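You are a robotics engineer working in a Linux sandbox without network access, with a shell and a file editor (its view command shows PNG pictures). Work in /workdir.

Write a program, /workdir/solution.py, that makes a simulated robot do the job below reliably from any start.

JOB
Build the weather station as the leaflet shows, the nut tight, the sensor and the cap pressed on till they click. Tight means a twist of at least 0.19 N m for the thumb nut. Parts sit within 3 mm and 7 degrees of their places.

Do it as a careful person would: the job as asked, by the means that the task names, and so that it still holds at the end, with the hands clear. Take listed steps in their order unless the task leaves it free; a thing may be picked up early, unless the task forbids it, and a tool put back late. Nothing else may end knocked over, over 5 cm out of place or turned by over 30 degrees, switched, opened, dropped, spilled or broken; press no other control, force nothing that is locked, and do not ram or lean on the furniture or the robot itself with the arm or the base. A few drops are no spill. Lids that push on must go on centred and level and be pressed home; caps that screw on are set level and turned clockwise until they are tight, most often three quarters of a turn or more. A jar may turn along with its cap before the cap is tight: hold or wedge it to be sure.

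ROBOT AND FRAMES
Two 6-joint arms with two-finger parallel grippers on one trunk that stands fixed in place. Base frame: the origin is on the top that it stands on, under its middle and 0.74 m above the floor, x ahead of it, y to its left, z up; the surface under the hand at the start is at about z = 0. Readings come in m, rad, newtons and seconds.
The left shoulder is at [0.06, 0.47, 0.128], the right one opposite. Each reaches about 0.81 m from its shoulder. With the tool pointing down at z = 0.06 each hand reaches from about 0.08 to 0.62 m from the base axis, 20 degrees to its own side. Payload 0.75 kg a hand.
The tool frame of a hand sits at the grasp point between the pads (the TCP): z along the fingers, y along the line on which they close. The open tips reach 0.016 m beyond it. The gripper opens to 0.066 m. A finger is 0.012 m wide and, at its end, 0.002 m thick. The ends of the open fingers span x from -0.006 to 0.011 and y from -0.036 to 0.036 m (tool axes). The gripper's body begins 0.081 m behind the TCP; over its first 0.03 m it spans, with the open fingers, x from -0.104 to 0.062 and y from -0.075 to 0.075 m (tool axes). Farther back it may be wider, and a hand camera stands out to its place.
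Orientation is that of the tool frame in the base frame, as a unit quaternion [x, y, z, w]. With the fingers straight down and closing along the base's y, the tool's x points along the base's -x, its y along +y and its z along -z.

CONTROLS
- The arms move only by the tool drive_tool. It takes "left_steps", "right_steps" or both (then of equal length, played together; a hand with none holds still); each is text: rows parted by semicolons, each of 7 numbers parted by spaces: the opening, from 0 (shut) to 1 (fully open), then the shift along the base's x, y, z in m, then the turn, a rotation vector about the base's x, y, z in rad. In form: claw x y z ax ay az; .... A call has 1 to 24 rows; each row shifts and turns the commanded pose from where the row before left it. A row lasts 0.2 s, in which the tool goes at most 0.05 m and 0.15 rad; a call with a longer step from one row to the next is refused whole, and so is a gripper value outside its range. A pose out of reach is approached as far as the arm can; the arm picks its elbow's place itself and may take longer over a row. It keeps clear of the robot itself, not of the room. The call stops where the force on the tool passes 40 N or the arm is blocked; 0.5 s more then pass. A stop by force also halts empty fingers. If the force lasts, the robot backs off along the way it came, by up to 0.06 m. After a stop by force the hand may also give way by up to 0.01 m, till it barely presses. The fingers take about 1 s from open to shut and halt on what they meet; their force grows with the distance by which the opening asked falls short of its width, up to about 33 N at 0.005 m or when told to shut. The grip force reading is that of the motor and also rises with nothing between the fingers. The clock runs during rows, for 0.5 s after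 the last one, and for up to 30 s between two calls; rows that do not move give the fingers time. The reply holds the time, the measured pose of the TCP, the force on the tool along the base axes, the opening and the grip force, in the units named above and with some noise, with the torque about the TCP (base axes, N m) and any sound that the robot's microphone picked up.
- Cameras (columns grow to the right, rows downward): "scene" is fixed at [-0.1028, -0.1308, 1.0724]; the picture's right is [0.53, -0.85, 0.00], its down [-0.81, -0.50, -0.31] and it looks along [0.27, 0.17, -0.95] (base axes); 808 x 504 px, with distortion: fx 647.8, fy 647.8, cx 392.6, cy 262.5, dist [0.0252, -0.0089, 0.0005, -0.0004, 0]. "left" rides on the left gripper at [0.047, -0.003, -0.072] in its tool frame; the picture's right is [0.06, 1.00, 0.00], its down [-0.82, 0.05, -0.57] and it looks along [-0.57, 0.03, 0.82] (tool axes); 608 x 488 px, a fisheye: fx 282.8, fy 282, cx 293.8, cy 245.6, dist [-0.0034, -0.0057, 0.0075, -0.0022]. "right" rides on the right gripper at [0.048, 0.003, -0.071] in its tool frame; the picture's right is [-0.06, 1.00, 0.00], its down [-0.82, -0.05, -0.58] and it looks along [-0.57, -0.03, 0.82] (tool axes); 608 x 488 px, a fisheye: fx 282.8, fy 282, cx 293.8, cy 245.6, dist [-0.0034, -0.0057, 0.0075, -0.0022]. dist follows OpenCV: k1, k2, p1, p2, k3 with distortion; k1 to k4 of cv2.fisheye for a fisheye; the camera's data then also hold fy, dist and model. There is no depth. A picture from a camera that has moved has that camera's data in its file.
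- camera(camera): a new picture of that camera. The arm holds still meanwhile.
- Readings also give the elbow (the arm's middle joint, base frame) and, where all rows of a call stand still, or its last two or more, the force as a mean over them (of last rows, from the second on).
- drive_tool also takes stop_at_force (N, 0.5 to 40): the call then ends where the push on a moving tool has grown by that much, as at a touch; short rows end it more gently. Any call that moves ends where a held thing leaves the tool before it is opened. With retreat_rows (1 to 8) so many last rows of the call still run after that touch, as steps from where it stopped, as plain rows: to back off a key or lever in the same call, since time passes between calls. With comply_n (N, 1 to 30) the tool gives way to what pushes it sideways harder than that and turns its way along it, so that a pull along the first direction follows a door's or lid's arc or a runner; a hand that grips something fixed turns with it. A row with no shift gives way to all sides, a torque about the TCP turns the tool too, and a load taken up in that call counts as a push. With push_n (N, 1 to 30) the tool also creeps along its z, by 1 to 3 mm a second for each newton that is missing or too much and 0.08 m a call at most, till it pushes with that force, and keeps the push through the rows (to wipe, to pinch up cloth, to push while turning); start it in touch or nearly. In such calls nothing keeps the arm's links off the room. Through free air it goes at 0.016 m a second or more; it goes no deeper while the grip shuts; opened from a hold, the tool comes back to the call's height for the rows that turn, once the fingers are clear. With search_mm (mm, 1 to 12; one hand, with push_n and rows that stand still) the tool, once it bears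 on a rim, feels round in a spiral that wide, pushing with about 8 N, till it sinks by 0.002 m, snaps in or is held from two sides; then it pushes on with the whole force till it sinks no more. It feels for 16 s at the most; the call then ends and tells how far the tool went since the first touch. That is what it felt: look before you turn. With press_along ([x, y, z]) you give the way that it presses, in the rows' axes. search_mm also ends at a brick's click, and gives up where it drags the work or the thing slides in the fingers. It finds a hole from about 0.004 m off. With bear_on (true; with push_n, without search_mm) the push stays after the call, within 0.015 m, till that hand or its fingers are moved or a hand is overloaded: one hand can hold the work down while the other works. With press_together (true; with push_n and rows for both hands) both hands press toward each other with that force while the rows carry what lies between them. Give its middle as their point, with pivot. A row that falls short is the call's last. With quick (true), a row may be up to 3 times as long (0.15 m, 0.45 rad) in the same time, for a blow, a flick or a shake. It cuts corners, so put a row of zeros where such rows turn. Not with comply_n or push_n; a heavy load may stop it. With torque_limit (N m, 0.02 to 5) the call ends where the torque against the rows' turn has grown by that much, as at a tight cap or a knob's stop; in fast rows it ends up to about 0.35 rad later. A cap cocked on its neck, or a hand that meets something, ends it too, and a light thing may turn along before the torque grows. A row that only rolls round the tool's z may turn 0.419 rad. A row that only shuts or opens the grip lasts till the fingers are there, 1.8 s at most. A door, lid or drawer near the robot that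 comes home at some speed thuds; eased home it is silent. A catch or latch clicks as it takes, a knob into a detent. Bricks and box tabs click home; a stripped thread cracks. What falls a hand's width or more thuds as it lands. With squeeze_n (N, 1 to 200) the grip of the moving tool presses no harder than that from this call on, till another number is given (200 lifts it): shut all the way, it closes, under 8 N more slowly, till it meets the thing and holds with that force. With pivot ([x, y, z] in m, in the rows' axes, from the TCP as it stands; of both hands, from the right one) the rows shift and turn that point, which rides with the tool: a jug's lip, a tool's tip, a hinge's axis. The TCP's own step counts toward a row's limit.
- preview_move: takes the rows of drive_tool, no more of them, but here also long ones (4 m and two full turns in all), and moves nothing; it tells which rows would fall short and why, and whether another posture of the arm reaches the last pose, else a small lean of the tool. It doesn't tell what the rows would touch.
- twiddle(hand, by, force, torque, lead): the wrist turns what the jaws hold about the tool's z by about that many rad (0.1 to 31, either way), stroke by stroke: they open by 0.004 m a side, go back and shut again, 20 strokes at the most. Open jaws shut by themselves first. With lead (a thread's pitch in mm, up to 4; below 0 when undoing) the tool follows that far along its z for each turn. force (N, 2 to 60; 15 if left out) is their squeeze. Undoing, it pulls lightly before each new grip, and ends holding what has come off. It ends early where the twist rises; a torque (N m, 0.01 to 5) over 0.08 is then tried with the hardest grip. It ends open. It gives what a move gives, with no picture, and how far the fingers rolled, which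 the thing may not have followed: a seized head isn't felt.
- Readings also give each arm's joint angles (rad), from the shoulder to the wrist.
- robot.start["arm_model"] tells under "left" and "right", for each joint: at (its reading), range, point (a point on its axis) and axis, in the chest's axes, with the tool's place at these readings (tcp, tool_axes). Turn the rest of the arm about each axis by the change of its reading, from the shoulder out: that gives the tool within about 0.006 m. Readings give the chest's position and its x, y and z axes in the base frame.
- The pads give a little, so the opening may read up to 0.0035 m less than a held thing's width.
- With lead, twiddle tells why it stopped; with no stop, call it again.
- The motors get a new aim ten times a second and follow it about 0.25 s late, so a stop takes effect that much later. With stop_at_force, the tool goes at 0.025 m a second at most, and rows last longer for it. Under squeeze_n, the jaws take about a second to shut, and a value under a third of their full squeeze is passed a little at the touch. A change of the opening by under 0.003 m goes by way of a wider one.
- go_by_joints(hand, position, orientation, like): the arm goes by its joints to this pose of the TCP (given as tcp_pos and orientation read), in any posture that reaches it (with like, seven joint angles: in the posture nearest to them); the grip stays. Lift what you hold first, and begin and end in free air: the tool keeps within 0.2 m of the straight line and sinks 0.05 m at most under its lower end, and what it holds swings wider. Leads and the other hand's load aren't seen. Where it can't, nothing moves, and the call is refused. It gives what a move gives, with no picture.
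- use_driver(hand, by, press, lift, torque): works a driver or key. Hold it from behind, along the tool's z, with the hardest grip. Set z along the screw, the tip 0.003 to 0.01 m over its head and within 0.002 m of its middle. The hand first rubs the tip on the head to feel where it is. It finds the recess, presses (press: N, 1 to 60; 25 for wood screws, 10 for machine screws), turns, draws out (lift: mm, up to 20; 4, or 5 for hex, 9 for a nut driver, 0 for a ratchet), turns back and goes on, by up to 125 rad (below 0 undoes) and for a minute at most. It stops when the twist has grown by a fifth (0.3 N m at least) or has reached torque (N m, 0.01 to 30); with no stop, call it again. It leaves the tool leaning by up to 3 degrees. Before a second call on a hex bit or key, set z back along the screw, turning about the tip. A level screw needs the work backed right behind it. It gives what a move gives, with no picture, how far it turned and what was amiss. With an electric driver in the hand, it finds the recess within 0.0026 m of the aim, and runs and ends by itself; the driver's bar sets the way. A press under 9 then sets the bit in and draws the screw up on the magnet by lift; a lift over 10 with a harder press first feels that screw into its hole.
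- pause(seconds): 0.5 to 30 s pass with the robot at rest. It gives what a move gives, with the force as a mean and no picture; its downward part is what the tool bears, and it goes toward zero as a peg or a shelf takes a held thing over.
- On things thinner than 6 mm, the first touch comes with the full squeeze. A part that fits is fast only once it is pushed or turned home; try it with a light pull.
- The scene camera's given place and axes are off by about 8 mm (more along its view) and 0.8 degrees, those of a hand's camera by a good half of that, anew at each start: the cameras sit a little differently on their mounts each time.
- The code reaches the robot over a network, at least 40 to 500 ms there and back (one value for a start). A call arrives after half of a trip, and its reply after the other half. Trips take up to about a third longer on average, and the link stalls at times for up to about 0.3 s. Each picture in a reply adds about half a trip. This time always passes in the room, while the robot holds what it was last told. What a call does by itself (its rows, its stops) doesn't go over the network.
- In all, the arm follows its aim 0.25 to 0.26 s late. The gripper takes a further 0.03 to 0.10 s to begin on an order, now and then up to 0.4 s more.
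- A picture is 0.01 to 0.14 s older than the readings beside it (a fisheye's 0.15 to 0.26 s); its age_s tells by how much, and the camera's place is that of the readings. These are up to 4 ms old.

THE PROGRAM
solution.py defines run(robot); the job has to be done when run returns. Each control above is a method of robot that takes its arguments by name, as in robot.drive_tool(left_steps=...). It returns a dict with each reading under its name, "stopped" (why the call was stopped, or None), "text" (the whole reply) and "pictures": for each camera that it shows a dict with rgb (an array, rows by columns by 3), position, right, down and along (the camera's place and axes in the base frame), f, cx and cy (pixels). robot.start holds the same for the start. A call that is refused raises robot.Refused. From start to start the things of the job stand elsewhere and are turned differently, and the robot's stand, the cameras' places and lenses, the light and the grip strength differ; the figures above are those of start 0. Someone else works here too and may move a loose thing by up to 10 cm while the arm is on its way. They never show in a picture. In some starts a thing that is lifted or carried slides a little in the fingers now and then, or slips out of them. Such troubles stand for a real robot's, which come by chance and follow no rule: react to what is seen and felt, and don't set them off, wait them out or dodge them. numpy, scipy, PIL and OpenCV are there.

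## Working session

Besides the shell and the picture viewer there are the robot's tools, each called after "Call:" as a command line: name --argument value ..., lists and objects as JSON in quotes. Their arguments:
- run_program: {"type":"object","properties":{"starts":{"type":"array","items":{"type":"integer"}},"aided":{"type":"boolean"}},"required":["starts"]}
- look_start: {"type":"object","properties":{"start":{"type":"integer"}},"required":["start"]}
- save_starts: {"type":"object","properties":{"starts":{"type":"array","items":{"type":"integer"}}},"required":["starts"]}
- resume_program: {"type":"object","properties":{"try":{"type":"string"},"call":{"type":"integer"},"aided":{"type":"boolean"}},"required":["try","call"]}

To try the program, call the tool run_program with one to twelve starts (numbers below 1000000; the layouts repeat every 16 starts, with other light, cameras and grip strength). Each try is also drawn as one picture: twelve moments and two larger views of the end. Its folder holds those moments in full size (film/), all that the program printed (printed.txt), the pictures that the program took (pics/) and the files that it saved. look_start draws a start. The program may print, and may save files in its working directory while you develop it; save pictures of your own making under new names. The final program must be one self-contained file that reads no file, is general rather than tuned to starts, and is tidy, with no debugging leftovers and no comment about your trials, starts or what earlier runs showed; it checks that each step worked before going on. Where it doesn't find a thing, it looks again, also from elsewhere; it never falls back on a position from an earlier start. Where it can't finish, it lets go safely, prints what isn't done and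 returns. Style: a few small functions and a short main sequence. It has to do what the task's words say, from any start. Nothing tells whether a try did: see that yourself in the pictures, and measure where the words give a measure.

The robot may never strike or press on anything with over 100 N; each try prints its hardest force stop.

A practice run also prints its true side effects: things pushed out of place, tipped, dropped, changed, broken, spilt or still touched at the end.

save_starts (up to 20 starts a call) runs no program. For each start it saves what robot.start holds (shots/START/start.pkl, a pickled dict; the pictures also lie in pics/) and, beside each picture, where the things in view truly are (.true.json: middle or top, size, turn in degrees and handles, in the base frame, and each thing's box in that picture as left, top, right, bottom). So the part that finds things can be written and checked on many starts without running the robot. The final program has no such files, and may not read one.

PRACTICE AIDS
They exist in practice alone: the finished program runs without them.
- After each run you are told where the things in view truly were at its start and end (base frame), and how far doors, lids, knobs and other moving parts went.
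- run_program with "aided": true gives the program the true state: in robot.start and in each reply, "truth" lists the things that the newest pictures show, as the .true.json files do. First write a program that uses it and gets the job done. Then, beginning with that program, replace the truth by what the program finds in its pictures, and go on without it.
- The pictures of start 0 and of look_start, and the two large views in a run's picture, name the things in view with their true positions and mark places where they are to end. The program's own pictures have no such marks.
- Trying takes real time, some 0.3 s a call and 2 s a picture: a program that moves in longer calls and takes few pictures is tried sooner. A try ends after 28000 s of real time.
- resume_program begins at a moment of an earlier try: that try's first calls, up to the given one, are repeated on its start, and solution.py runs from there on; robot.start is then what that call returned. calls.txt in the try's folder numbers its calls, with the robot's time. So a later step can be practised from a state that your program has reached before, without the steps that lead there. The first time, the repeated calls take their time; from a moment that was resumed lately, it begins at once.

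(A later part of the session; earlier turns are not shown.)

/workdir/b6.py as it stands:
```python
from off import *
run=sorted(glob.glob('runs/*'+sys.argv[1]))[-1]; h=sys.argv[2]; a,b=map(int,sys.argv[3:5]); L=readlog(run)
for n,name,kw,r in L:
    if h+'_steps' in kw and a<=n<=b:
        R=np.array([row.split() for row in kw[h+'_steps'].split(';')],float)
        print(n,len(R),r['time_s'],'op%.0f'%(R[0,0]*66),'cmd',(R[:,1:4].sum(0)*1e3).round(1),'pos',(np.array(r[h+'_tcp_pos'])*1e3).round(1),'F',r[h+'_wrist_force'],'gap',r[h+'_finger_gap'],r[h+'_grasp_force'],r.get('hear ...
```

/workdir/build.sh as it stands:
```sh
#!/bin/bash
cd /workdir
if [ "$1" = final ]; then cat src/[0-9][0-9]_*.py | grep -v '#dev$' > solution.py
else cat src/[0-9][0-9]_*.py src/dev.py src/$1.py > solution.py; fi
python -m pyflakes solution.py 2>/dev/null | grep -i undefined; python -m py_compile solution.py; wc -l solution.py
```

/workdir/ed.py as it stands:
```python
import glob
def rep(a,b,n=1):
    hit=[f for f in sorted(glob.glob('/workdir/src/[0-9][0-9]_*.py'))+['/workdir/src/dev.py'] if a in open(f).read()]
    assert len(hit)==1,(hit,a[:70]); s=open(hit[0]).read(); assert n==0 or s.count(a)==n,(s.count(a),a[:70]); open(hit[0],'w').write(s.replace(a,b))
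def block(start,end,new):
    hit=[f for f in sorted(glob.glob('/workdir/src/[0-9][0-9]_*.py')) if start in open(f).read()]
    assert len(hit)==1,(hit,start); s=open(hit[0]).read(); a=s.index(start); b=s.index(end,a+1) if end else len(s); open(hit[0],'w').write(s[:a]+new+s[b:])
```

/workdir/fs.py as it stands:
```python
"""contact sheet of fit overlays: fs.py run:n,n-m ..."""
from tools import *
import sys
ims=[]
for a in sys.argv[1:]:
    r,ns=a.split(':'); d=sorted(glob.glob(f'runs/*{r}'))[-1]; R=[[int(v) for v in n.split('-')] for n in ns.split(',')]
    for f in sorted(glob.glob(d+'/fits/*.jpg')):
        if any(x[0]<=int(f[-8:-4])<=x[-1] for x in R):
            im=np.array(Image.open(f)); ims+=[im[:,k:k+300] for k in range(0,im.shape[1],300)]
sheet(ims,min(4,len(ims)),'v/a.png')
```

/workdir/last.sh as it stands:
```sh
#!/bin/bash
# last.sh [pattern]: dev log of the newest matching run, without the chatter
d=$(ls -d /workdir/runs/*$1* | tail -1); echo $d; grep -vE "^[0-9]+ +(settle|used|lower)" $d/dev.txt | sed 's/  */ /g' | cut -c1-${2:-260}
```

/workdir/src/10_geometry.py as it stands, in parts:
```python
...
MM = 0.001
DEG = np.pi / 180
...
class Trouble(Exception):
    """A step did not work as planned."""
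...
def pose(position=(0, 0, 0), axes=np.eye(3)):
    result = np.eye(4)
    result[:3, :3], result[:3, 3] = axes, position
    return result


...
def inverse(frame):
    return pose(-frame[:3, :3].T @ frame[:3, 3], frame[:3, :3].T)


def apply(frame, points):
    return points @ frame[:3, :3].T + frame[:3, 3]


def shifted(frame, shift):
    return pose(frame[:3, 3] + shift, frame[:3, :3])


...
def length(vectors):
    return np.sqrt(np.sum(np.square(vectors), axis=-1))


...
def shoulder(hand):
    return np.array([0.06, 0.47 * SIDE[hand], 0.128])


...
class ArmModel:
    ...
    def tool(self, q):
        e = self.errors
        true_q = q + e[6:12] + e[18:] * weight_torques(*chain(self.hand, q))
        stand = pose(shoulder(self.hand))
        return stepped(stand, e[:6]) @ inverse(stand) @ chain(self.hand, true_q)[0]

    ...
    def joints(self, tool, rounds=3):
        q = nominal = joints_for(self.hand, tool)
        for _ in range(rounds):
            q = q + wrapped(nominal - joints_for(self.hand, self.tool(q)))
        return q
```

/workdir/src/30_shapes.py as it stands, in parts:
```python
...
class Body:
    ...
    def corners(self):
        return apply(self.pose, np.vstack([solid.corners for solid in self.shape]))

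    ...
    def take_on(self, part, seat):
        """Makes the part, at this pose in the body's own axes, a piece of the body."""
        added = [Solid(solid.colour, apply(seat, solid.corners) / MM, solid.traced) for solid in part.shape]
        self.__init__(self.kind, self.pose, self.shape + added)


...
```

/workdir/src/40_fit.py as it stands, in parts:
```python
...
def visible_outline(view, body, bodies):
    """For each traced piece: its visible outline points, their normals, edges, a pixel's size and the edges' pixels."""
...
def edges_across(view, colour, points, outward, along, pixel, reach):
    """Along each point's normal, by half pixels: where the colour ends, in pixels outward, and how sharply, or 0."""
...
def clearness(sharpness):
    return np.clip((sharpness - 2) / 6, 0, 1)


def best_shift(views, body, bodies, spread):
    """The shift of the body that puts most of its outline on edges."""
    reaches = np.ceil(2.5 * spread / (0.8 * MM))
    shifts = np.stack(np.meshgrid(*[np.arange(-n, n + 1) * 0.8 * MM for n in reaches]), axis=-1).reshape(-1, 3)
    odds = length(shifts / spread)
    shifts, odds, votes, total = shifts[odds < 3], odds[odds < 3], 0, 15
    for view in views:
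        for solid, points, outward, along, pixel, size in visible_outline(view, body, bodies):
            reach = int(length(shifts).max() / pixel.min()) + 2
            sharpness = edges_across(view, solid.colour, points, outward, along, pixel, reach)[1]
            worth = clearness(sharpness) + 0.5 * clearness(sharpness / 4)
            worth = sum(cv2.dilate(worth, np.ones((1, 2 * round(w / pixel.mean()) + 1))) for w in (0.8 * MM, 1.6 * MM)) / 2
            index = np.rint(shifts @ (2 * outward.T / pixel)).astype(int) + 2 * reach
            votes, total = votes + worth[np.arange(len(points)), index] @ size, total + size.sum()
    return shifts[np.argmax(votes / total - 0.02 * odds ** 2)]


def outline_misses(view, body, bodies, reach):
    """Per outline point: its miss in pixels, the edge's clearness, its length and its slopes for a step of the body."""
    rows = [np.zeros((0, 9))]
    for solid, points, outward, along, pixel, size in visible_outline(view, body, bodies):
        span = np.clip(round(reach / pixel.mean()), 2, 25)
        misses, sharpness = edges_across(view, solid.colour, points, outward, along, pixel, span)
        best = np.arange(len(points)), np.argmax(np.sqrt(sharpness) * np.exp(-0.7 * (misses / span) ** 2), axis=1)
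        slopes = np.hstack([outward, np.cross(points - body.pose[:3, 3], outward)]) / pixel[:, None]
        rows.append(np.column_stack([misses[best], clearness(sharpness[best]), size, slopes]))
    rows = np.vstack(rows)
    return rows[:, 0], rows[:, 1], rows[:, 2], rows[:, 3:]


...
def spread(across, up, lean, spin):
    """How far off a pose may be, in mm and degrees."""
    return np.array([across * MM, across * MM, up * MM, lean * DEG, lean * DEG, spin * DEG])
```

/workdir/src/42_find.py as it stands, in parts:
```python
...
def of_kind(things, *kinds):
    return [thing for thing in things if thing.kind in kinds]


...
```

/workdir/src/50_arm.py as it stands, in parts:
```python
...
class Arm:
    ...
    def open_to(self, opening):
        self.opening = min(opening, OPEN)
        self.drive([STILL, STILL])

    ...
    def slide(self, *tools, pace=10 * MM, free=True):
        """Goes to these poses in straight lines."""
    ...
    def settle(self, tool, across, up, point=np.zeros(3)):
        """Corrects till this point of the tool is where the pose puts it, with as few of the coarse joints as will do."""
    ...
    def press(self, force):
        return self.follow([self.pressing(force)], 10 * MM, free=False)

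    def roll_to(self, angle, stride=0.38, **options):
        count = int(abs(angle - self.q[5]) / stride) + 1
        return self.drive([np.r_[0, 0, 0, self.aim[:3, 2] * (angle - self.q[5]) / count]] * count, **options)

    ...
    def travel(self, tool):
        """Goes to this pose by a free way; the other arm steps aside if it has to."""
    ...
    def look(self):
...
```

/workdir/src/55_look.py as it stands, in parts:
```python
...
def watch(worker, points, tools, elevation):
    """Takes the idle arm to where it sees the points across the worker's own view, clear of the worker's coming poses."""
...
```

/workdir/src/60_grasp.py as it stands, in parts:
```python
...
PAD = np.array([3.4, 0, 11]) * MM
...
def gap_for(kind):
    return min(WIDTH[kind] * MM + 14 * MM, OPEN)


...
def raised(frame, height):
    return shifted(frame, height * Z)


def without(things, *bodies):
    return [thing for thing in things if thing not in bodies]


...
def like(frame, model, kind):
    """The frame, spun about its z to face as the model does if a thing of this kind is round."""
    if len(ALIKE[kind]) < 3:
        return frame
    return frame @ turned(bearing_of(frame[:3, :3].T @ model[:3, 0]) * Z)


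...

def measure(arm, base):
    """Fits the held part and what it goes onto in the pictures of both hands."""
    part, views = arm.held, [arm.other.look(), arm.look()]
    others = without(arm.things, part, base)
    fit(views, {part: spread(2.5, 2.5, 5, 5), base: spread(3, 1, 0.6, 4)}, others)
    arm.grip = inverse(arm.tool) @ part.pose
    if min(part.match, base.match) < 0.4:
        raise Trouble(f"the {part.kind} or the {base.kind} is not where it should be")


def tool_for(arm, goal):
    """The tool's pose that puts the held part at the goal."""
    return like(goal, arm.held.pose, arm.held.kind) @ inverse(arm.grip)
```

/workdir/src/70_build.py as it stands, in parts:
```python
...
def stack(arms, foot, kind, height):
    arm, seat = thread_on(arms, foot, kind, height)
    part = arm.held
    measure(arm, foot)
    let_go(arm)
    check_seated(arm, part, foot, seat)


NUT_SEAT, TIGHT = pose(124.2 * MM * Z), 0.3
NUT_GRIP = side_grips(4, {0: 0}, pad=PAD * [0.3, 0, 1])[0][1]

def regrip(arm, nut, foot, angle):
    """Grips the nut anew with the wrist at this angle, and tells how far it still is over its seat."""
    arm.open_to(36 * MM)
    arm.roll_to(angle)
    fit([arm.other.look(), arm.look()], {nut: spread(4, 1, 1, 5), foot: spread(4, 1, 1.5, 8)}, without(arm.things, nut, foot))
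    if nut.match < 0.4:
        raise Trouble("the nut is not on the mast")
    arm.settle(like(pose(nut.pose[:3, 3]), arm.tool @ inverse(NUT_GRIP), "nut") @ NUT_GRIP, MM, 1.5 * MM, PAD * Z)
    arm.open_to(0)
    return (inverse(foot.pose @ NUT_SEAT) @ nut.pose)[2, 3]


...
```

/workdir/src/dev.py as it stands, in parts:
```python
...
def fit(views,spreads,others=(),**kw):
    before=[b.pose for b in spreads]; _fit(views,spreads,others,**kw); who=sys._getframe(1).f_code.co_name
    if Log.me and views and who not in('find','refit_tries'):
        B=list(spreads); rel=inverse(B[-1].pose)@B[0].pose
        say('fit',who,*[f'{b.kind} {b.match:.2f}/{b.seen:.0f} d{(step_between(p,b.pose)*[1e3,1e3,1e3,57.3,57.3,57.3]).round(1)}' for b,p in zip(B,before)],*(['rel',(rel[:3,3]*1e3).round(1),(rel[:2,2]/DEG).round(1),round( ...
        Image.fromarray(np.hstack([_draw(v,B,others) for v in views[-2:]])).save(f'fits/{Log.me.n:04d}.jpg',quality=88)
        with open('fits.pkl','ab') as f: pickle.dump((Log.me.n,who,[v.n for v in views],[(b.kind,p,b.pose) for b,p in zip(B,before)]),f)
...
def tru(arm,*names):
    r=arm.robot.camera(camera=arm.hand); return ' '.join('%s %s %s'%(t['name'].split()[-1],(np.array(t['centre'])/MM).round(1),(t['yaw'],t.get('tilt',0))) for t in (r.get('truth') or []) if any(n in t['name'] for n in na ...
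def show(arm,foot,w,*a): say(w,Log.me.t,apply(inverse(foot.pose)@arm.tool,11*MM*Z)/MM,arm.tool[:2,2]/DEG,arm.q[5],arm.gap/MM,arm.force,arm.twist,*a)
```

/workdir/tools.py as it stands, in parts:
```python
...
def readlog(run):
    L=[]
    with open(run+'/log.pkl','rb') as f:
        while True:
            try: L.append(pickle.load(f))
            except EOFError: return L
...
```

Call:
resume_program --try "013_start17" --call 304 --aided true

```text
start 17: the program crashed; ended at 728 s after 87 calls; force stops 0; side effects: none; picture: runs/024_start17/film.png
truly, at the start (base frame, m): mast foot middle [0.308, 0.021, 0.086], turned -87.0 degrees; louvre dish middle [0.07, 0.132, 0.008], turned -28.0 degrees; louvre dish middle [0.329, 0.132, 0.008], turned 164.0 degrees; louvre dish middle [0.364, 0.256, 0.008], turned -5.0 degrees; louvre dish middle [0.183, 0.271, 0.008], turned 106.0 degrees; roof dish middle [0.338, 0.394, 0.008], turned 155.0 degrees; ball bearing middle [0.264, -0.151, 0.021], turned -90.0 degrees; rotor hub middle [0.207, -0.259, 0.017], turned -142.0 degrees; wind cup middle [0.481, -0.195, 0.008], turned 58.0 degrees; wind cup middle [0.192, 0.035, 0.008], turned 29.0 degrees; wind cup middle [0.12, -0.097, 0.008], turned 102.0 degrees; humidity sensor middle [0.395, -0.05, 0.01], turned 14.0 degrees; thumb nut middle [0.173, -0.085, 0.007], turned 1.0 degrees; mast cap middle [0.226, 0.169, 0.012], turned -102.0 degrees; parts board middle [0.302, -0.196, 0.014], turned -90.0 degrees; leaflet middle [0.546, 0.119, 0.133], turned -85.0 degrees
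truly, at the end (base frame, m): mast foot middle [0.295, 0.033, 0.086], turned -178.0 degrees; louvre dish middle [0.295, 0.033, 0.052], turned -136.0 degrees; louvre dish middle [0.294, 0.033, 0.084], turned 121.0 degrees; louvre dish middle [0.295, 0.033, 0.1], turned -150.0 degrees; louvre dish middle [0.295, 0.033, 0.068], turned -17.0 degrees; roof dish middle [0.295, 0.033, 0.116], turned -148.0 degrees; ball bearing middle [0.264, -0.151, 0.021], turned -90.0 degrees; rotor hub middle [0.207, -0.259, 0.017], turned -142.0 degrees; wind cup middle [0.481, -0.195, 0.008], turned 58.0 degrees; wind cup middle [0.192, 0.035, 0.008], turned 29.0 degrees; wind cup middle [0.12, -0.097, 0.008], turned 102.0 degrees; humidity sensor middle [0.294, 0.052, 0.03], turned -178.0 degrees; thumb nut middle [0.295, 0.033, 0.131], turned -37.0 degrees; mast cap middle [0.226, 0.169, 0.012], turned -102.0 degrees; parts board middle [0.302, -0.196, 0.014], turned -90.0 degrees; leaflet middle [0.546, 0.119, 0.133], turned -85.0 degrees
Traceback (most recent call last):
  File "solution.py", line 1409, in run
    let_go(arm); tighten_nut(arms,foot); save(arms,'nut')
                 ~~~~~~~~~~~^^^^^^^^^^^
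  File "solution.py", line 1326, in tighten_nut
    if regrip(arm, nut, foot, -2.8) < 0.5 * MM:
       ~~~~~~^^^^^^^^^^^^^^^^^^^^^^
  File "solution.py", line 1311, in regrip
    raise Trouble("the nut is not on the mast")
<run_path>.Trouble: the nut is not on the mast
```

```bash
cd /workdir && ./last.sh "" 200 | sed -E 's/ d\[[^]]*\]//g; s/the commanded pose.*//' | grep -vE "regrip| roll"; grep lower $(ls -d runs/* | tail -1)/dev.txt
```

```text
/workdir/runs/024_start17
304 resumed 013_start17:7 [-0.1 -0.1 0.1] [-0.2 0. -0.1]
308 watch 2.01 False
```

```bash
cd /workdir && ./last.sh "" 220 | tail -7; tail -12 $(ls -d runs/* | tail -1)/dev.txt | sed 's/  */ /g' | head -10; python fs.py 024_start17:380-400
```

```text
360 fit regrip nut 0.77/358 d[-6.4 2.5 -2.2 -0.1 0. -1.3] foot 0.79/1748 d[-6.5 2.9 -0.8 0.3 0.1 -1.8] rel [ 0.6 0.2 126.7] [-1. -0.1] 106
365 roll 683.80 [ 1.09 -7.51 132.41] [0.03 1.01] 2.80 24.60 [ 0.8 -6.7 11. ] 0.01 foot [288. 21. 87.] (-124.0, 1) nut [288. 21. 133.] (-129.0, 1)
370 fit regrip nut 0.76/358 d[-6.1 -1.3 0. 0.1 0. 0. ] foot 0.80/1742 d[-6. -1.8 0.8 -0.3 -0.1 -1.3] rel [ 0.7 0.3 125.9] [-0.6 0. ] 108
375 roll 701.30 [ 0.24 -5.5 132.16] [-0.77 1.46] 2.79 24.80 [ 0.6 -4.2 9. ] 0.03 foot [283. 22. 87.] (-138.0, 2) nut [283. 21. 133.] (-85.0, 2)
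380 fit regrip nut 0.78/347 d[-6.1 3.5 -0.9 0.3 -0. 0.7] foot 0.81/1764 d[-6.1 3.7 -0. 0.1 0. -1.8] rel [ 0.7 0.2 125.1] [-0.4 -0. ] 110
386 roll 721.50 [ -6.93 9.3 128.76] [0.53 1.06] 2.78 24.60 [ 6.9 -8.2 13.2] 0.07 foot [293. 32. 86.] (-179.0, 1) nut [293. 31. 131.] (-38.0, 1)
391 fit regrip nut 0.21/329 d[ 2.1 -1.9 -0.9 0. -0.1 0.1] foot 0.21/1854 d[-0.1 -1.2 0.9 0. 0.1 1.5] rel [ 1.3 2.2 123.3] [-0.4 -0.2] 109
361 settle [ 0.21 -0.54 -0.04] [-0.46 0.47 0.37]
365 roll 683.80 [ 1.09 -7.51 132.41] [0.03 1.01] 2.80 24.60 [ 0.8 -6.7 11. ] 0.01 foot [288. 21. 87.] (-124.0, 1) nut [288. 21. 133.] (-129.0, 1)
370 fit regrip nut 0.76/358 d[-6.1 -1.3 0. 0.1 0. 0. ] foot 0.80/1742 d[-6. -1.8 0.8 -0.3 -0.1 -1.3] rel [ 0.7 0.3 125.9] [-0.6 0. ] 108
370 settle [ 0.58 1.24 -0.48] [-0.59 0.2 0. ]
371 settle [-0.4 0.91 -1. ] [-0.26 -0.17 0.19]
375 roll 701.30 [ 0.24 -5.5 132.16] [-0.77 1.46] 2.79 24.80 [ 0.6 -4.2 9. ] 0.03 foot [283. 22. 87.] (-138.0, 2) nut [283. 21. 133.] (-85.0, 2)
380 fit regrip nut 0.78/347 d[-6.1 3.5 -0.9 0.3 -0. 0.7] foot 0.81/1764 d[-6.1 3.7 -0. 0.1 0. -1.8] rel [ 0.7 0.2 125.1] [-0.4 -0. ] 110
380 settle [-0.25 3.7 -1.01] [-1.48 -0.86 -0.01]
381 settle [ 1.39 -0.72 1.32] [-0.18 -0.08 0.43]
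382 settle [-0.28 0.67 -0.05] [0.21 0.34 0.19]
```

View /workdir/v/a.png

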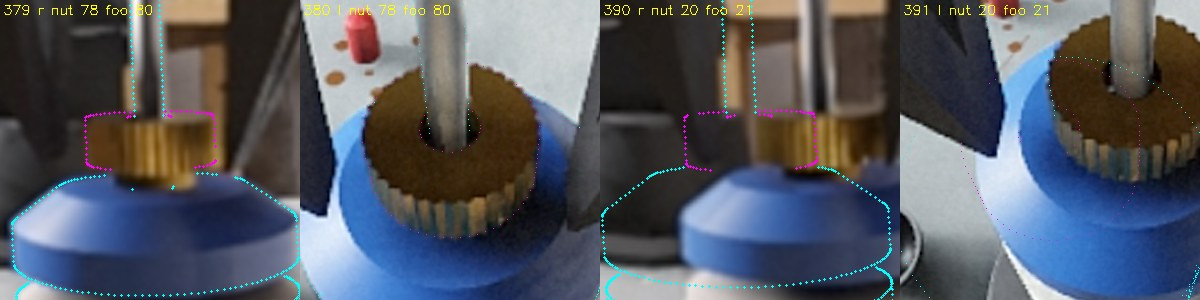

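```bash
cd /workdir && export OMP_NUM_THREADS=1 && python - <<'E'
from ed import *
block('def best_shift(','def outline_misses','''def best_shift(views, body, bodies, spread):
    """The shift of the body that puts most of its outline on edges in each of the views."""
    stride = max(0.8 * MM, spread.max() / 5)
    shifts = np.stack(np.meshgrid(*[np.arange(-n, n + 1) * stride for n in np.ceil(2.5 * spread / stride)]), axis=-1).reshape(-1, 3)
    odds = length(shifts / spread)
    shifts, scores = shifts[odds < 3], -0.02 * len(views) * odds[odds < 3] ** 2
    for view in views:
        votes, total = 0, 20
        for solid, points, outward, along, pixel, size in visible_outline(view, body, bodies):
            reach = int(length(shifts).max() / pixel.min()) + 2
            sharpness = edges_across(view, solid.colour, points, outward, along, pixel, reach)[1]
            worth = clearness(sharpness) + 0.5 * clearness(sharpness / 4)
            worth = sum(cv2.dilate(worth, np.ones((1, 2 * round(k * stride / pixel.mean()) + 1))) for k in (1, 2)) / 2
            index = np.rint(shifts @ (2 * outward.T / pixel)).astype(int) + 2 * reach
            votes, total = votes + worth[np.arange(len(points)), index] @ size, total + size.sum()
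        scores += votes / total
    return shifts[np.argmax(scores)]


''')
block('def measure(','def tool_for','''def observe(arm, spreads):
    """Fits these things in new pictures of both hands, over a wider range if need be."""
    views, priors = [arm.other.look(), arm.look()], {body: body.pose for body in spreads}
    for widening in (1, 3):
        fit(views, {body: widening * spreads[body] for body in spreads}, without(arm.things, *spreads))
        lost = [body.kind for body in spreads if body.match < 0.5]
        if not lost:
            return
        for body in spreads:
            body.pose = priors[body]
    raise Trouble(f"the {lost[0]} is not where it should be")


def measure(arm, base):
    """Finds how the held part sits in the hand, and where the thing is that it goes onto."""
    observe(arm, {arm.held: spread(2.5, 2.5, 5, 5), base: spread(3, 1, 0.6, 4)})
    arm.grip = inverse(arm.tool) @ arm.held.pose


''')
block('def regrip(',None,'''def grip_nut(arm, nut, foot):
    """Grips the nut with the wrist wound back, and tells how far it still is over its seat."""
    arm.roll_to(-2.8)
    observe(arm, {nut: spread(4, 1, 1, 1), foot: spread(4, 1, 0.6, 1)})
    arm.settle(like(pose(nut.pose[:3, 3]), arm.tool @ inverse(NUT_GRIP), "nut") @ NUT_GRIP, MM, 1.5 * MM, PAD * Z)
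    arm.open_to(0)
    return (inverse(foot.pose @ NUT_SEAT) @ nut.pose)[2, 3]


def turn_nut(arm, nut, foot, angle, push, **options):
    """One stroke, pushing down so that the foot does not turn along. Tells whether it ended at the torque limit."""
    before = apply(arm.tool, PAD * Z)
    arm.press(push)
    stopped = arm.roll_to(arm.q[5] + angle, 0.1 + angle / 28, **options)["stopped"]
    show(arm, foot, "roll", tru(arm.other, "nut", "foot"))  #dev
    arm.press(-2)
    for body in (nut, foot):
        body.pose = shifted(body.pose, (apply(arm.tool, PAD * Z) - before) * (X + Y))
    arm.open_to(gap_for("nut"))
    return "torque" in (stopped or "")


def tighten_nut(arms, foot):
    nut = of_kind(arms[0].things, "nut")[0]
    arm = min(arms, key=lambda arm: length(shoulder(arm.hand) - nut.pose[:3, 3]))
    tools = [arm.model.tool(np.r_[arm.model.joints(nut.pose @ NUT_GRIP)[:5], roll]) for roll in np.linspace(-2.8, 2.8, 15)]
    arm.opening = gap_for("nut")
    arm.travel(raised(tools[0], 55 * MM))
    watch(arm, nut.corners()[::8], tools, 5 * DEG)
    arm.slide(raised(tools[0], 3 * MM))
    tight = False
    for _ in range(22):
        height = grip_nut(arm, nut, foot)
        if tight:
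            turn_nut(arm, nut, foot, 0.35, 17)
            break
        elif height > 0.9 * MM:
            turn_nut(arm, nut, foot, 5.6, 8, torque_limit=0.2)
        else:
            tight = turn_nut(arm, nut, foot, 1.3, 17, torque_limit=TIGHT)
    arm.slide(raised(arm.tool, 55 * MM))
    foot.take_on(nut, NUT_SEAT)
    arm.things.remove(nut)
''')
E
./build.sh e9
```

```text
1433 solution.py
```

Call:
resume_program --try "013_start17" --call 304 --aided true

```text
start 17: the program crashed; ended at 611 s after 21 calls; force stops 0; side effects: ws roof is still touched; ws nut is still touched; picture: runs/025_start17/film.png
truly, at the start (base frame, m): mast foot middle [0.308, 0.021, 0.086], turned -87.0 degrees; louvre dish middle [0.07, 0.132, 0.008], turned -28.0 degrees; louvre dish middle [0.329, 0.132, 0.008], turned 164.0 degrees; louvre dish middle [0.364, 0.256, 0.008], turned -5.0 degrees; louvre dish middle [0.183, 0.271, 0.008], turned 106.0 degrees; roof dish middle [0.338, 0.394, 0.008], turned 155.0 degrees; ball bearing middle [0.264, -0.151, 0.021], turned -90.0 degrees; rotor hub middle [0.207, -0.259, 0.017], turned -142.0 degrees; wind cup middle [0.481, -0.195, 0.008], turned 58.0 degrees; wind cup middle [0.192, 0.035, 0.008], turned 29.0 degrees; wind cup middle [0.12, -0.097, 0.008], turned 102.0 degrees; humidity sensor middle [0.395, -0.05, 0.01], turned 14.0 degrees; thumb nut middle [0.173, -0.085, 0.007], turned 1.0 degrees; mast cap middle [0.226, 0.169, 0.012], turned -102.0 degrees; parts board middle [0.302, -0.196, 0.014], turned -90.0 degrees; leaflet middle [0.546, 0.119, 0.133], turned -85.0 degrees
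truly, at the end (base frame, m): mast foot middle [0.288, 0.013, 0.094], turned -75.0 degrees; louvre dish middle [0.291, 0.021, 0.061], turned -31.0 degrees; louvre dish middle [0.288, 0.013, 0.092], turned -92.0 degrees; louvre dish middle [0.287, 0.009, 0.107], turned 13.0 degrees; louvre dish middle [0.29, 0.018, 0.077], turned 91.0 degrees; roof dish middle [0.286, 0.005, 0.123], turned 140.0 degrees; ball bearing middle [0.264, -0.151, 0.021], turned -90.0 degrees; rotor hub middle [0.207, -0.259, 0.017], turned -142.0 degrees; wind cup middle [0.481, -0.195, 0.008], turned 58.0 degrees; wind cup middle [0.192, 0.035, 0.008], turned 29.0 degrees; wind cup middle [0.12, -0.097, 0.008], turned 102.0 degrees; humidity sensor middle [0.274, 0.022, 0.038], turned -75.0 degrees; thumb nut middle [0.285, 0.0, 0.144], turned 99.0 degrees; mast cap middle [0.226, 0.169, 0.012], turned -102.0 degrees; parts board middle [0.302, -0.196, 0.014], turned -90.0 degrees; leaflet middle [0.546, 0.119, 0.133], turned -85.0 degrees
Traceback (most recent call last):
  File "solution.py", line 1419, in run
    let_go(arm); tighten_nut(arms,foot); save(arms,'nut')
                 ~~~~~~~~~~~^^^^^^^^^^^
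  File "solution.py", line 1348, in tighten_nut
    height = grip_nut(arm, nut, foot)
  File "solution.py", line 1319, in grip_nut
    observe(arm, {nut: spread(4, 1, 1, 1), foot: spread(4, 1, 0.6, 1)})
    ~~~~~~~^^^^^^^^^^^^^^^^^^^^^^^^^^^^^^^^^^^^^^^^^^^^^^^^^^^^^^^^^^^^
  File "solution.py", line 1218, in observe
    raise Trouble(f"the {lost[0]} is not where it should be")
<run_path>.Trouble: the nut is not where it should be
```

```bash
cd /workdir && ./last.sh "" 200 | sed -E 's/ d\[[^]]*\]//g; s/the commanded pose.*//' | grep -vE "observe nut"; grep lower $(ls -d runs/* | tail -1)/dev.txt
```

```text
/workdir/runs/025_start17
304 resumed 013_start17:7 [-0.1 -0.1 0.1] [-0.2 0. -0.1]
308 watch 1.99 False
320 roll 604.10 [ -1. -3.1 129.54] [-0.66 2.16] 2.80 23.00 [ 4.8 -11.1 11.5] 0.08 foot [305. 22. 86.] (-94.0, 1) nut [305. 21. 138.] (57.0, 1)
```

```bash
cd /workdir && export OMP_NUM_THREADS=1; python b6.py 025_start17 left 314 330 | sed 's/  */ /g'; python fs.py 025_start17:300-400
```

```text
315 4 595.3 op39 cmd [-0.4 2.3 -3. ] pos [304.7 18. 147.7] F [-5.0, 8.3, -4.6] gap 0.04 0.2 
316 4 596.7 op39 cmd [-0.1 0.5 0.7] pos [304.5 18.9 149.1] F [-1.8, 1.1, -2.3] gap 0.04 0.1 
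317 2 598.0 op0 cmd [0. 0. 0.] pos [304.6 18.9 149.3] F [-5.1, 8.9, 0.0] gap 0.0246 23.2 
318 6 599.8 op0 cmd [ -0.7 2.1 -18.9] pos [304.5 19.7 141.3] F [2.2, -5.0, 8.8] gap 0.0246 23.1 
319 19 604.1 op0 cmd [0. 0. 0.] pos [300.8 19.1 138.8] F [4.8, -11.1, 11.5] gap 0.023 22.7 
321 6 606.0 op0 cmd [-2.8 -2.7 13.3] pos [300.3 19.5 139.1] F [-5.7, 10.4, -5.1] gap 0.023 22.9 
322 2 607.2 op39 cmd [0. 0. 0.] pos [298.3 18.5 139.3] F [-4.0, 5.6, -7.7] gap 0.0391 0.0 
323 15 610.7 op39 cmd [0. 0. 0.] pos [308.2 21.5 149.3] F [8.6, -12.4, 10.9] gap 0.0389 0.0 
```

View /workdir/v/a.png

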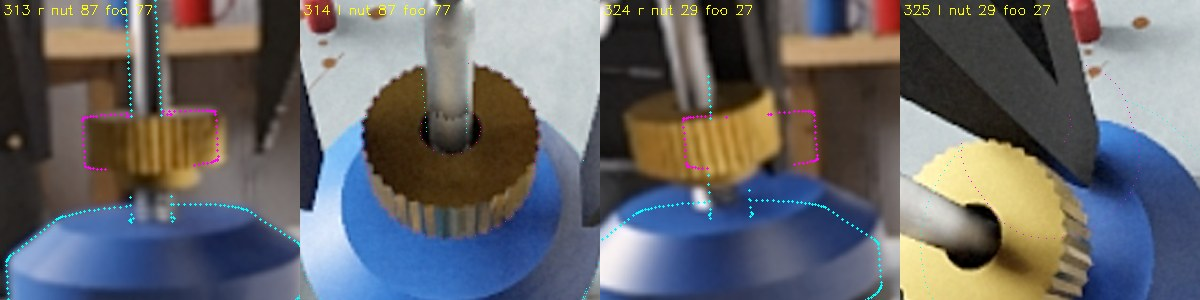

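```bash
cd /workdir && export OMP_NUM_THREADS=1 && python - <<'E'
from ed import *
rep('def turn_nut(arm, nut, foot, angle, push, **options):','def turn_nut(arm, nut, foot, angle, **options):')
rep('arm.press(push)','arm.press(17)')
rep('''    arm.open_to(gap_for("nut"))
''','''    arm.open_to(gap_for("nut"))
    arm.slide(raised(arm.tool, 9 * MM), free=False)
''')
block('            turn_nut(arm, nut, foot, 0.35, 17)','    arm.slide(raised(arm.tool, 55','''            turn_nut(arm, nut, foot, 0.35)
            break
        angle = np.clip(1.3 + 2 * np.pi * height / PITCH, 1.3, 5.6)
        tight = turn_nut(arm, nut, foot, angle, torque_limit=TIGHT) and height < MM
''')
rep('NUT_SEAT, TIGHT = pose(124.2 * MM * Z), 0.3','NUT_SEAT, PITCH, TIGHT = pose(124 * MM * Z), 1.25 * MM, 0.3')
E
./build.sh e9
```

```text
1432 solution.py
```

Call:
resume_program --try "013_start17" --call 304 --aided true

```text
start 17: the program crashed; ended at 714 s after 66 calls; force stops 0; side effects: ws roof is still touched; ws nut is still touched; picture: runs/026_start17/film.png
truly, at the start (base frame, m): mast foot middle [0.308, 0.021, 0.086], turned -87.0 degrees; louvre dish middle [0.07, 0.132, 0.008], turned -28.0 degrees; louvre dish middle [0.329, 0.132, 0.008], turned 164.0 degrees; louvre dish middle [0.364, 0.256, 0.008], turned -5.0 degrees; louvre dish middle [0.183, 0.271, 0.008], turned 106.0 degrees; roof dish middle [0.338, 0.394, 0.008], turned 155.0 degrees; ball bearing middle [0.264, -0.151, 0.021], turned -90.0 degrees; rotor hub middle [0.207, -0.259, 0.017], turned -142.0 degrees; wind cup middle [0.481, -0.195, 0.008], turned 58.0 degrees; wind cup middle [0.192, 0.035, 0.008], turned 29.0 degrees; wind cup middle [0.12, -0.097, 0.008], turned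 102.0 degrees; humidity sensor middle [0.395, -0.05, 0.01], turned 14.0 degrees; thumb nut middle [0.173, -0.085, 0.007], turned 1.0 degrees; mast cap middle [0.226, 0.169, 0.012], turned -102.0 degrees; parts board middle [0.302, -0.196, 0.014], turned -90.0 degrees; leaflet middle [0.546, 0.119, 0.133], turned -85.0 degrees
truly, at the end (base frame, m): mast foot middle [0.316, 0.037, 0.103], turned 174.0 degrees; louvre dish middle [0.316, 0.038, 0.068], turned 26.0 degrees; louvre dish middle [0.316, 0.037, 0.1], turned -109.0 degrees; louvre dish middle [0.316, 0.037, 0.115], turned -167.0 degrees; louvre dish middle [0.316, 0.038, 0.084], turned 116.0 degrees; roof dish middle [0.317, 0.037, 0.131], turned 179.0 degrees; ball bearing middle [0.264, -0.151, 0.021], turned -90.0 degrees; rotor hub middle [0.207, -0.259, 0.017], turned -142.0 degrees; wind cup middle [0.481, -0.195, 0.008], turned 58.0 degrees; wind cup middle [0.192, 0.035, 0.008], turned 29.0 degrees; wind cup middle [0.12, -0.097, 0.008], turned 102.0 degrees; humidity sensor middle [0.318, 0.056, 0.047], turned 174.0 degrees; thumb nut middle [0.317, 0.036, 0.152], turned 63.0 degrees; mast cap middle [0.226, 0.169, 0.012], turned -102.0 degrees; parts board middle [0.302, -0.196, 0.014], turned -90.0 degrees; leaflet middle [0.546, 0.119, 0.133], turned -85.0 degrees
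Traceback (most recent call last):
  File "solution.py", line 1418, in run
    let_go(arm); tighten_nut(arms,foot); save(arms,'nut')
                 ~~~~~~~~~~~^^^^^^^^^^^
  File "solution.py", line 1349, in tighten_nut
    height = grip_nut(arm, nut, foot)
  File "solution.py", line 1319, in grip_nut
    observe(arm, {nut: spread(4, 1, 1, 1), foot: spread(4, 1, 0.6, 1)})
    ~~~~~~~^^^^^^^^^^^^^^^^^^^^^^^^^^^^^^^^^^^^^^^^^^^^^^^^^^^^^^^^^^^^
  File "solution.py", line 1218, in observe
    raise Trouble(f"the {lost[0]} is not where it should be")
<run_path>.Trouble: the nut is not where it should be
```

```bash
cd /workdir && ./last.sh "" 200 | sed -E 's/ d\[[^]]*\]//g; s/the commanded pose.*//' | grep -vE "observe nut"; grep lower $(ls -d runs/* | tail -1)/dev.txt
```

```text
/workdir/runs/026_start17
304 resumed 013_start17:7 [-0.1 -0.1 0.1] [-0.2 0. -0.1]
308 watch 1.99 False
320 roll 607.70 [ -0.35 -2.49 127.98] [0.04 1.75] 2.78 23.00 [ 3.3 -8.6 22.5] 0.16 foot [305. 20. 86.] (-89.0, 0) nut [305. 20. 137.] (55.0, 0)
331 roll 630.80 [ -3.7 -7.19 128.78] [-0.8 2.09] 2.80 23.20 [-9.2 13.3 20.7] 0.18 foot [300. 25. 87.] (-121.0, 3) nut [300. 22. 137.] (98.0, 3)
349 roll 663.20 [ -2.91 12.01 125.76] [0.14 1.71] 2.76 23.20 [ 8.4 -13.1 18.9] 0.35 foot [304. 28. 86.] (152.0, 0) nut [304. 28. 135.] (101.0, 0)
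364 roll 701.30 [ -2.8 8.73 123.7 ] [-0.8 1.34] 2.79 23.50 [ 11.3 -16.8 10.9] 0.24 foot [319. 38. 86.] (-146.0, 0) nut [319. 38. 135.] (103.0, 0)
```

```bash
cd /workdir && export OMP_NUM_THREADS=1 && python - <<'E'
from ed import *
rep('def turn_nut(arm, nut, foot, angle, **options):','def turn_nut(arm, nut, foot, angle, push, **options):')
rep('arm.press(17)','arm.press(push)')
block('    for _ in range(22):','    arm.slide(raised(arm.tool, 55','''    for stroke in range(24):
        height = grip_nut(arm, nut, foot)
        if tight:
            turn_nut(arm, nut, foot, 0.35, 17)
            break
        elif height > 0.9 * MM:
            turn_nut(arm, nut, foot, 5.6, 3 + stroke / 5, torque_limit=0.2)
        else:
            tight = turn_nut(arm, nut, foot, 1.1, 17, torque_limit=TIGHT)
''')
rep("    arm.press(-2)\n    for body","    arm.press(-1)\n    for body")
E
./build.sh e9
```

```text
1434 solution.py
```

Call:
resume_program --try "013_start17" --call 304 --aided true

```text
start 17: the program ran to its end; ended at 1052 s after 298 calls; force stops 0; side effects: none; picture: runs/027_start17/film.png
truly, at the start (base frame, m): mast foot middle [0.308, 0.021, 0.086], turned -87.0 degrees; louvre dish middle [0.07, 0.132, 0.008], turned -28.0 degrees; louvre dish middle [0.329, 0.132, 0.008], turned 164.0 degrees; louvre dish middle [0.364, 0.256, 0.008], turned -5.0 degrees; louvre dish middle [0.183, 0.271, 0.008], turned 106.0 degrees; roof dish middle [0.338, 0.394, 0.008], turned 155.0 degrees; ball bearing middle [0.264, -0.151, 0.021], turned -90.0 degrees; rotor hub middle [0.207, -0.259, 0.017], turned -142.0 degrees; wind cup middle [0.481, -0.195, 0.008], turned 58.0 degrees; wind cup middle [0.192, 0.035, 0.008], turned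 29.0 degrees; wind cup middle [0.12, -0.097, 0.008], turned 102.0 degrees; humidity sensor middle [0.395, -0.05, 0.01], turned 14.0 degrees; thumb nut middle [0.173, -0.085, 0.007], turned 1.0 degrees; mast cap middle [0.226, 0.169, 0.012], turned -102.0 degrees; parts board middle [0.302, -0.196, 0.014], turned -90.0 degrees; leaflet middle [0.546, 0.119, 0.133], turned -85.0 degrees
truly, at the end (base frame, m): mast foot middle [0.279, 0.044, 0.086], turned -164.0 degrees; louvre dish middle [0.278, 0.044, 0.052], turned 144.0 degrees; louvre dish middle [0.279, 0.044, 0.084], turned -70.0 degrees; louvre dish middle [0.279, 0.044, 0.1], turned 20.0 degrees; louvre dish middle [0.279, 0.044, 0.068], turned 155.0 degrees; roof dish middle [0.279, 0.044, 0.116], turned -72.0 degrees; rotor hub middle [0.279, 0.044, 0.151], turned 94.0 degrees; wind cup middle [0.481, -0.195, 0.008], turned 58.0 degrees; wind cup middle [0.192, 0.035, 0.008], turned 29.0 degrees; wind cup middle [0.12, -0.097, 0.008], turned 102.0 degrees; humidity sensor middle [0.273, 0.062, 0.03], turned -164.0 degrees; thumb nut middle [0.279, 0.044, 0.131], turned 128.0 degrees; mast cap middle [0.279, 0.044, 0.176], turned 171.0 degrees; parts board middle [0.302, -0.196, 0.014], turned -90.0 degrees; leaflet middle [0.546, 0.119, 0.133], turned -85.0 degrees
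```

```bash
cd /workdir && ./last.sh "" 200 | sed -E 's/ d\[[^]]*\]//g; s/the commanded pose.*//' | grep -vE "observe nut"; grep lower $(ls -d runs/* | tail -1)/dev.txt
```

```text
/workdir/runs/027_start17
304 resumed 013_start17:7 [-0.1 -0.1 0.1] [-0.2 0. -0.1]
308 watch 1.99 False
319 roll 602.10 [ 0.54 -1.57 139.6 ] [0.06 0.27] 2.80 24.60 [ 7.4 -14.2 9.7] 0.08 foot [306. 21. 86.] (-90.0, 0) nut [306. 21. 137.] (61.0, 0)
331 roll 621.90 [ 2.18 -6.59 137.13] [0.36 0.39] 2.81 24.60 [ 4.5 -13.3 11. ] 0.00 foot [300. 21. 87.] (-105.0, 2) nut [300. 19. 137.] (99.0, 2)
342 roll 640.40 [ 0.97 -5.37 137.31] [0.56 0.55] 2.81 24.80 [ 4.2 -12.2 10.8] 0.08 foot [294. 24. 87.] (-123.0, 2) nut [294. 23. 136.] (140.0, 2)
353 roll 659.40 [ 0.39 -4.26 135.41] [0. 0.41] 2.82 25.10 [ 0.8 -0.5 5.2] 0.03 foot [289. 28. 87.] (-133.0, 1) nut [290. 27. 135.] (178.0, 1)
365 roll 679.70 [ -1.56 -3.1 135.76] [0.2 1.44] 2.80 25.10 [-3.8 6.1 -0.1] 0.04 foot [286. 32. 88.] (-151.0, 3) nut [287. 30. 135.] (-143.0, 3)
377 roll 701.60 [ -1.92 -0.5 134.66] [-0.06 0.56] 2.81 24.60 [ 4.8 -7.9 12.5] 0.07 foot [283. 39. 87.] (-164.0, 2) nut [284. 38. 133.] (-106.0, 2)
389 roll 720.70 [ -1.82 3.24 128.4 ] [-0.24 -0.21] -1.70 24.60 [-2. 5.4 17.4] 0.10 foot [280. 42. 86.] (-165.0, 1) nut [280. 43. 132.] (-162.0, 1)
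402 roll 739.10 [ -1.08 2.93 128.64] [-0.28 0.36] -1.71 24.60 [-3. 6.5 18.3] 0.13 foot [279. 41. 86.] (-165.0, 1) nut [279. 42. 132.] (131.0, 1)
415 roll 757.50 [ 0.17 3.13 128.3 ] [-0.24 0.25] -1.72 24.60 [-2.9 6.1 15.9] 0.11 foot [278. 41. 86.] (-165.0, 0) nut [278. 42. 131.] (64.0, 0)
430 roll 778.20 [ -0.26 2.21 128.37] [ 0.44 -0.03] -1.72 24.60 [ 1.4 -2.6 21.9] 0.10 foot [277. 42. 86.] (-165.0, 0) nut [277. 42. 131.] (-4.0, 0)
442 roll 794.50 [ 0.72 2.53 128.29] [-0.38 0.69] -1.70 24.80 [ 0.5 -1.4 21.9] 0.12 foot [276. 42. 86.] (-165.0, 0) nut [276. 42. 131.] (-71.0, 0)
453 roll 810.70 [ -0.08 2.39 128.36] [0.26 0.16] -1.72 24.60 [ 0.8 -0.1 21.2] 0.14 foot [275. 44. 86.] (-165.0, 0) nut [275. 44. 131.] (-133.0, 0)
464 roll 826.60 [ -0.9 2.03 128.36] [-0.72 0.23] -1.72 25.10 [-0.7 2.9 21.3] 0.18 foot [275. 44. 86.] (-165.0, 0) nut [275. 44. 130.] (165.0, 0)
475 TEXT drive_tool {'torque_limit': 0.3} stopped in row 7 (left hand): the torque grew by the amount asked; 
476 roll 843.60 [ -1.68 2.38 128.3 ] [-0.11 0.37] -2.08 24.80 [-3.4 5.3 0.2] -0.14 foot [274. 45. 86.] (-164.0, 0) nut [274. 45. 130.] (130.0, 0)
490 roll 861.50 [ -0.57 1.23 128.05] [0.26 0.69] -2.49 25.10 [-2.8 7.8 19.4] 0.29 foot [274. 44. 86.] (-164.0, 0) nut [274. 44. 130.] (127.0, 0)
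494 SAVE nut t=869 cpu=32
494 plan bearing right 0.00 15.00 [ 1.12 0.14 2.12 -0.27 0.67 1.37] [ 1.25 0.57 1.01 -0.14 1.31 0.68]
499 fit take bearing 0.80/483
502 gap 20.90 21.60
505 watch 0.68 False
508 fit observe bearing 0.94/408 foot 0.79/1639 rel [ -1.4 1.2 194. ] [-1.7 -1.6] 120
511 fit observe bearing 0.95/377 foot 0.78/1693 rel [ -2. -0.1 176.8] [-0.5 -0.3] 120
518 fit observe bearing 0.90/327 foot 0.75/1665 rel [ -0.1 0.2 138. ] [0.6 0.2] 120
522 fit run bearing 0.90/322 foot 0.78/1497 rel [ 0.1 0. 138.1] [-0.2 -0.1] 120
523 foot [274. 44. 86.] (-164.0, 0) bearing [274. 45. 141.] (-55.0, 0)
524 SAVE bearing t=922 cpu=42
524 plan hub right 0.00 20.00 [ 0.87 -0.19 2.53 0.28 0.63 -1.81] [ 1.29 0.55 1.02 -0.25 1.31 0.98]
529 fit take hub 0.92/1085
532 gap 50.80 52
534 watch 0.42 True
536 fit observe hub 0.86/999 foot 0.80/1438 rel [ 2.3 -5.8 192.9] [-0.9 0.7] 59
539 fit observe hub 0.90/998 foot 0.81/1464 rel [ 0.8 1.4 178.2] [-0.5 0.2] 59
551 fit observe hub 0.94/979 foot 0.76/1308 rel [ 0.4 -0.2 144.1] [0.2 0. ] 59
555 fit run hub 0.94/840 foot 0.75/1204 rel [ 0.7 -0.3 140.8] [0.2 0.2] 59
556 foot [274. 44. 86.] (-164.0, 0) hub [274. 44. 151.] (95.0, 0)
557 SAVE hub t=977 cpu=53
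557 plan cap left 0.00 15.00 [-1.2 0.12 2.18 0.32 0.77 -1.57] [-1.06 0.23 1.43 -0.13 1.22 0.34]
561 fit take cap 1.00/233
565 gap 12.40 13.40
568 watch 0.50 False
572 fit observe cap 0.81/214 foot 0.81/2398 rel [ 1.1 1.3 191.4] [2.6 2.6] 1
575 fit observe cap 0.79/214 foot 0.80/2437 rel [ -0.9 -0.3 179.5] [0. 1.1] 1
579 fit observe cap 0.79/213 foot 0.82/2381 rel [ -0.1 -0.8 167.7] [2.8 0.6] 2
580 TEXT drive_tool {} heard: snap
581 press 1024.40 [ 1.32 -1.37 181.33] [ 3.09 -15.9 ] 0.32 12.40 [ 1.2 -2.9 6.7] 0.00 snap foot [274. 46. 86.] (-164.0, 1) cap [273. 48. 176.] (172.0, 2)
583 press 1026.20 [ 1.37 -1.29 179.84] [ 2.98 -15.67] 0.32 12.40 [ 3. -6.6 19.9] 0.00 snap foot [274. 46. 86.] (-164.0, 1) cap [273. 47. 176.] (172.0, 2)
588 fit run cap 0.92/224 foot 0.81/2211 rel [ 0.4 -0.5 164.3] [0.4 0.1] 2
589 foot [279. 44. 86.] (-164.0, 0) cap [279. 44. 176.] (171.0, 0)
590 SAVE cap t=1036 cpu=65
596 touch 1044.70 [ 4.14 0.19 195.17] [ 3.12 -15.88] 0.33 0.00 [-0.2 -1.2 -0.4] -0.02
598 press 1046.20 [ 3.86 0.22 194.99] [ 3.08 -15.57] 0.33 0.00 [-3. 3.9 3.9] 0.01 snap foot [279. 44. 86.] (-164.0, 0) cap [279. 44. 176.] (171.0, 0)
601 fit run cap 0.91/219 foot 0.81/2211 rel [ 0.4 -0.3 164.3] [ 1.1 -1.1] 1
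602 SAVE pressed t=1052 cpu=67
514 lower 166.00 [-0.26 -0.69 -0.81] [-2.  -7.1 -4.1]
515 lower 151.50 [-0.22 -1.17 -2.67] [-1.7 -3.8 -3.2]
516 lower 137.00 [-0.15 -0.77  1.29] [-1.3 -1.1 -0.7]
547 lower 166.00 [ 0.47  0.07 -2.16] [ 5.3 19.9  4.6]
548 lower 153.00 [ 0.66 -0.85  0.57] [-1.3 -5.2 -6. ]
549 lower 140.00 [0.46 0.06 3.12] [ 3.9 12.1  4.6]
577 lower 166.00 [-0.03 -0.98  2.46] [-4.1  7.  -6.5]
```

```bash
cd /workdir && export OMP_NUM_THREADS=1 && python - <<'E'
from tools import *
for run,a,b in(('019',380,386),('020',382,389)):
    for n,name,kw,r in readlog(f'runs/{run}_start17'):
        if a<=n<=b and 'right_tcp_pos' in r: print(run,n,name,r['time_s'],r['right_tcp_pos'],r['right_wrist_force'],r['left_tcp_pos'])
E
```

```text
019 382 drive_tool 697.8 [0.2491, 0.0158, 0.0171] [-2.7, -0.8, 30.1] [0.2948, 0.0206, 0.1442]
019 383 drive_tool 699.0 [0.2491, 0.0158, 0.0172] [-2.4, -0.6, 29.8] [0.2947, 0.0205, 0.1442]
019 384 drive_tool 700.0 [0.2471, 0.0169, 0.0179] [-0.5, 0.1, 0.6] [0.2966, 0.022, 0.1443]
019 385 drive_tool 700.7 [0.2471, 0.0169, 0.018] [0.0, 0.2, 0.5] [0.2968, 0.0222, 0.1443]
019 386 drive_tool 701.9 [0.2471, 0.017, 0.0181] [-0.7, 0.3, 0.8] [0.2984, 0.0228, 0.1439]
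020 382 start 697.8 [0.2491, 0.0159, 0.0171] [-3.8, -0.6, 29.5] [0.2948, 0.0205, 0.1443]
020 383 drive_tool 699.1 [0.2491, 0.0159, 0.0172] [-2.7, -0.9, 30.2] [0.2947, 0.0206, 0.1443]
020 385 drive_tool 700.8 [0.2491, 0.0159, 0.0172] [-2.5, -0.8, 30.5] [0.2947, 0.0206, 0.1443]
020 387 drive_tool 702.0 [0.2491, 0.0159, 0.0172] [-2.3, -0.3, 30.0] [0.295, 0.0209, 0.1443]
020 388 drive_tool 703.6 [0.249, 0.0159, 0.0172] [-2.3, -1.0, 30.5] [0.2949, 0.021, 0.1444]
```

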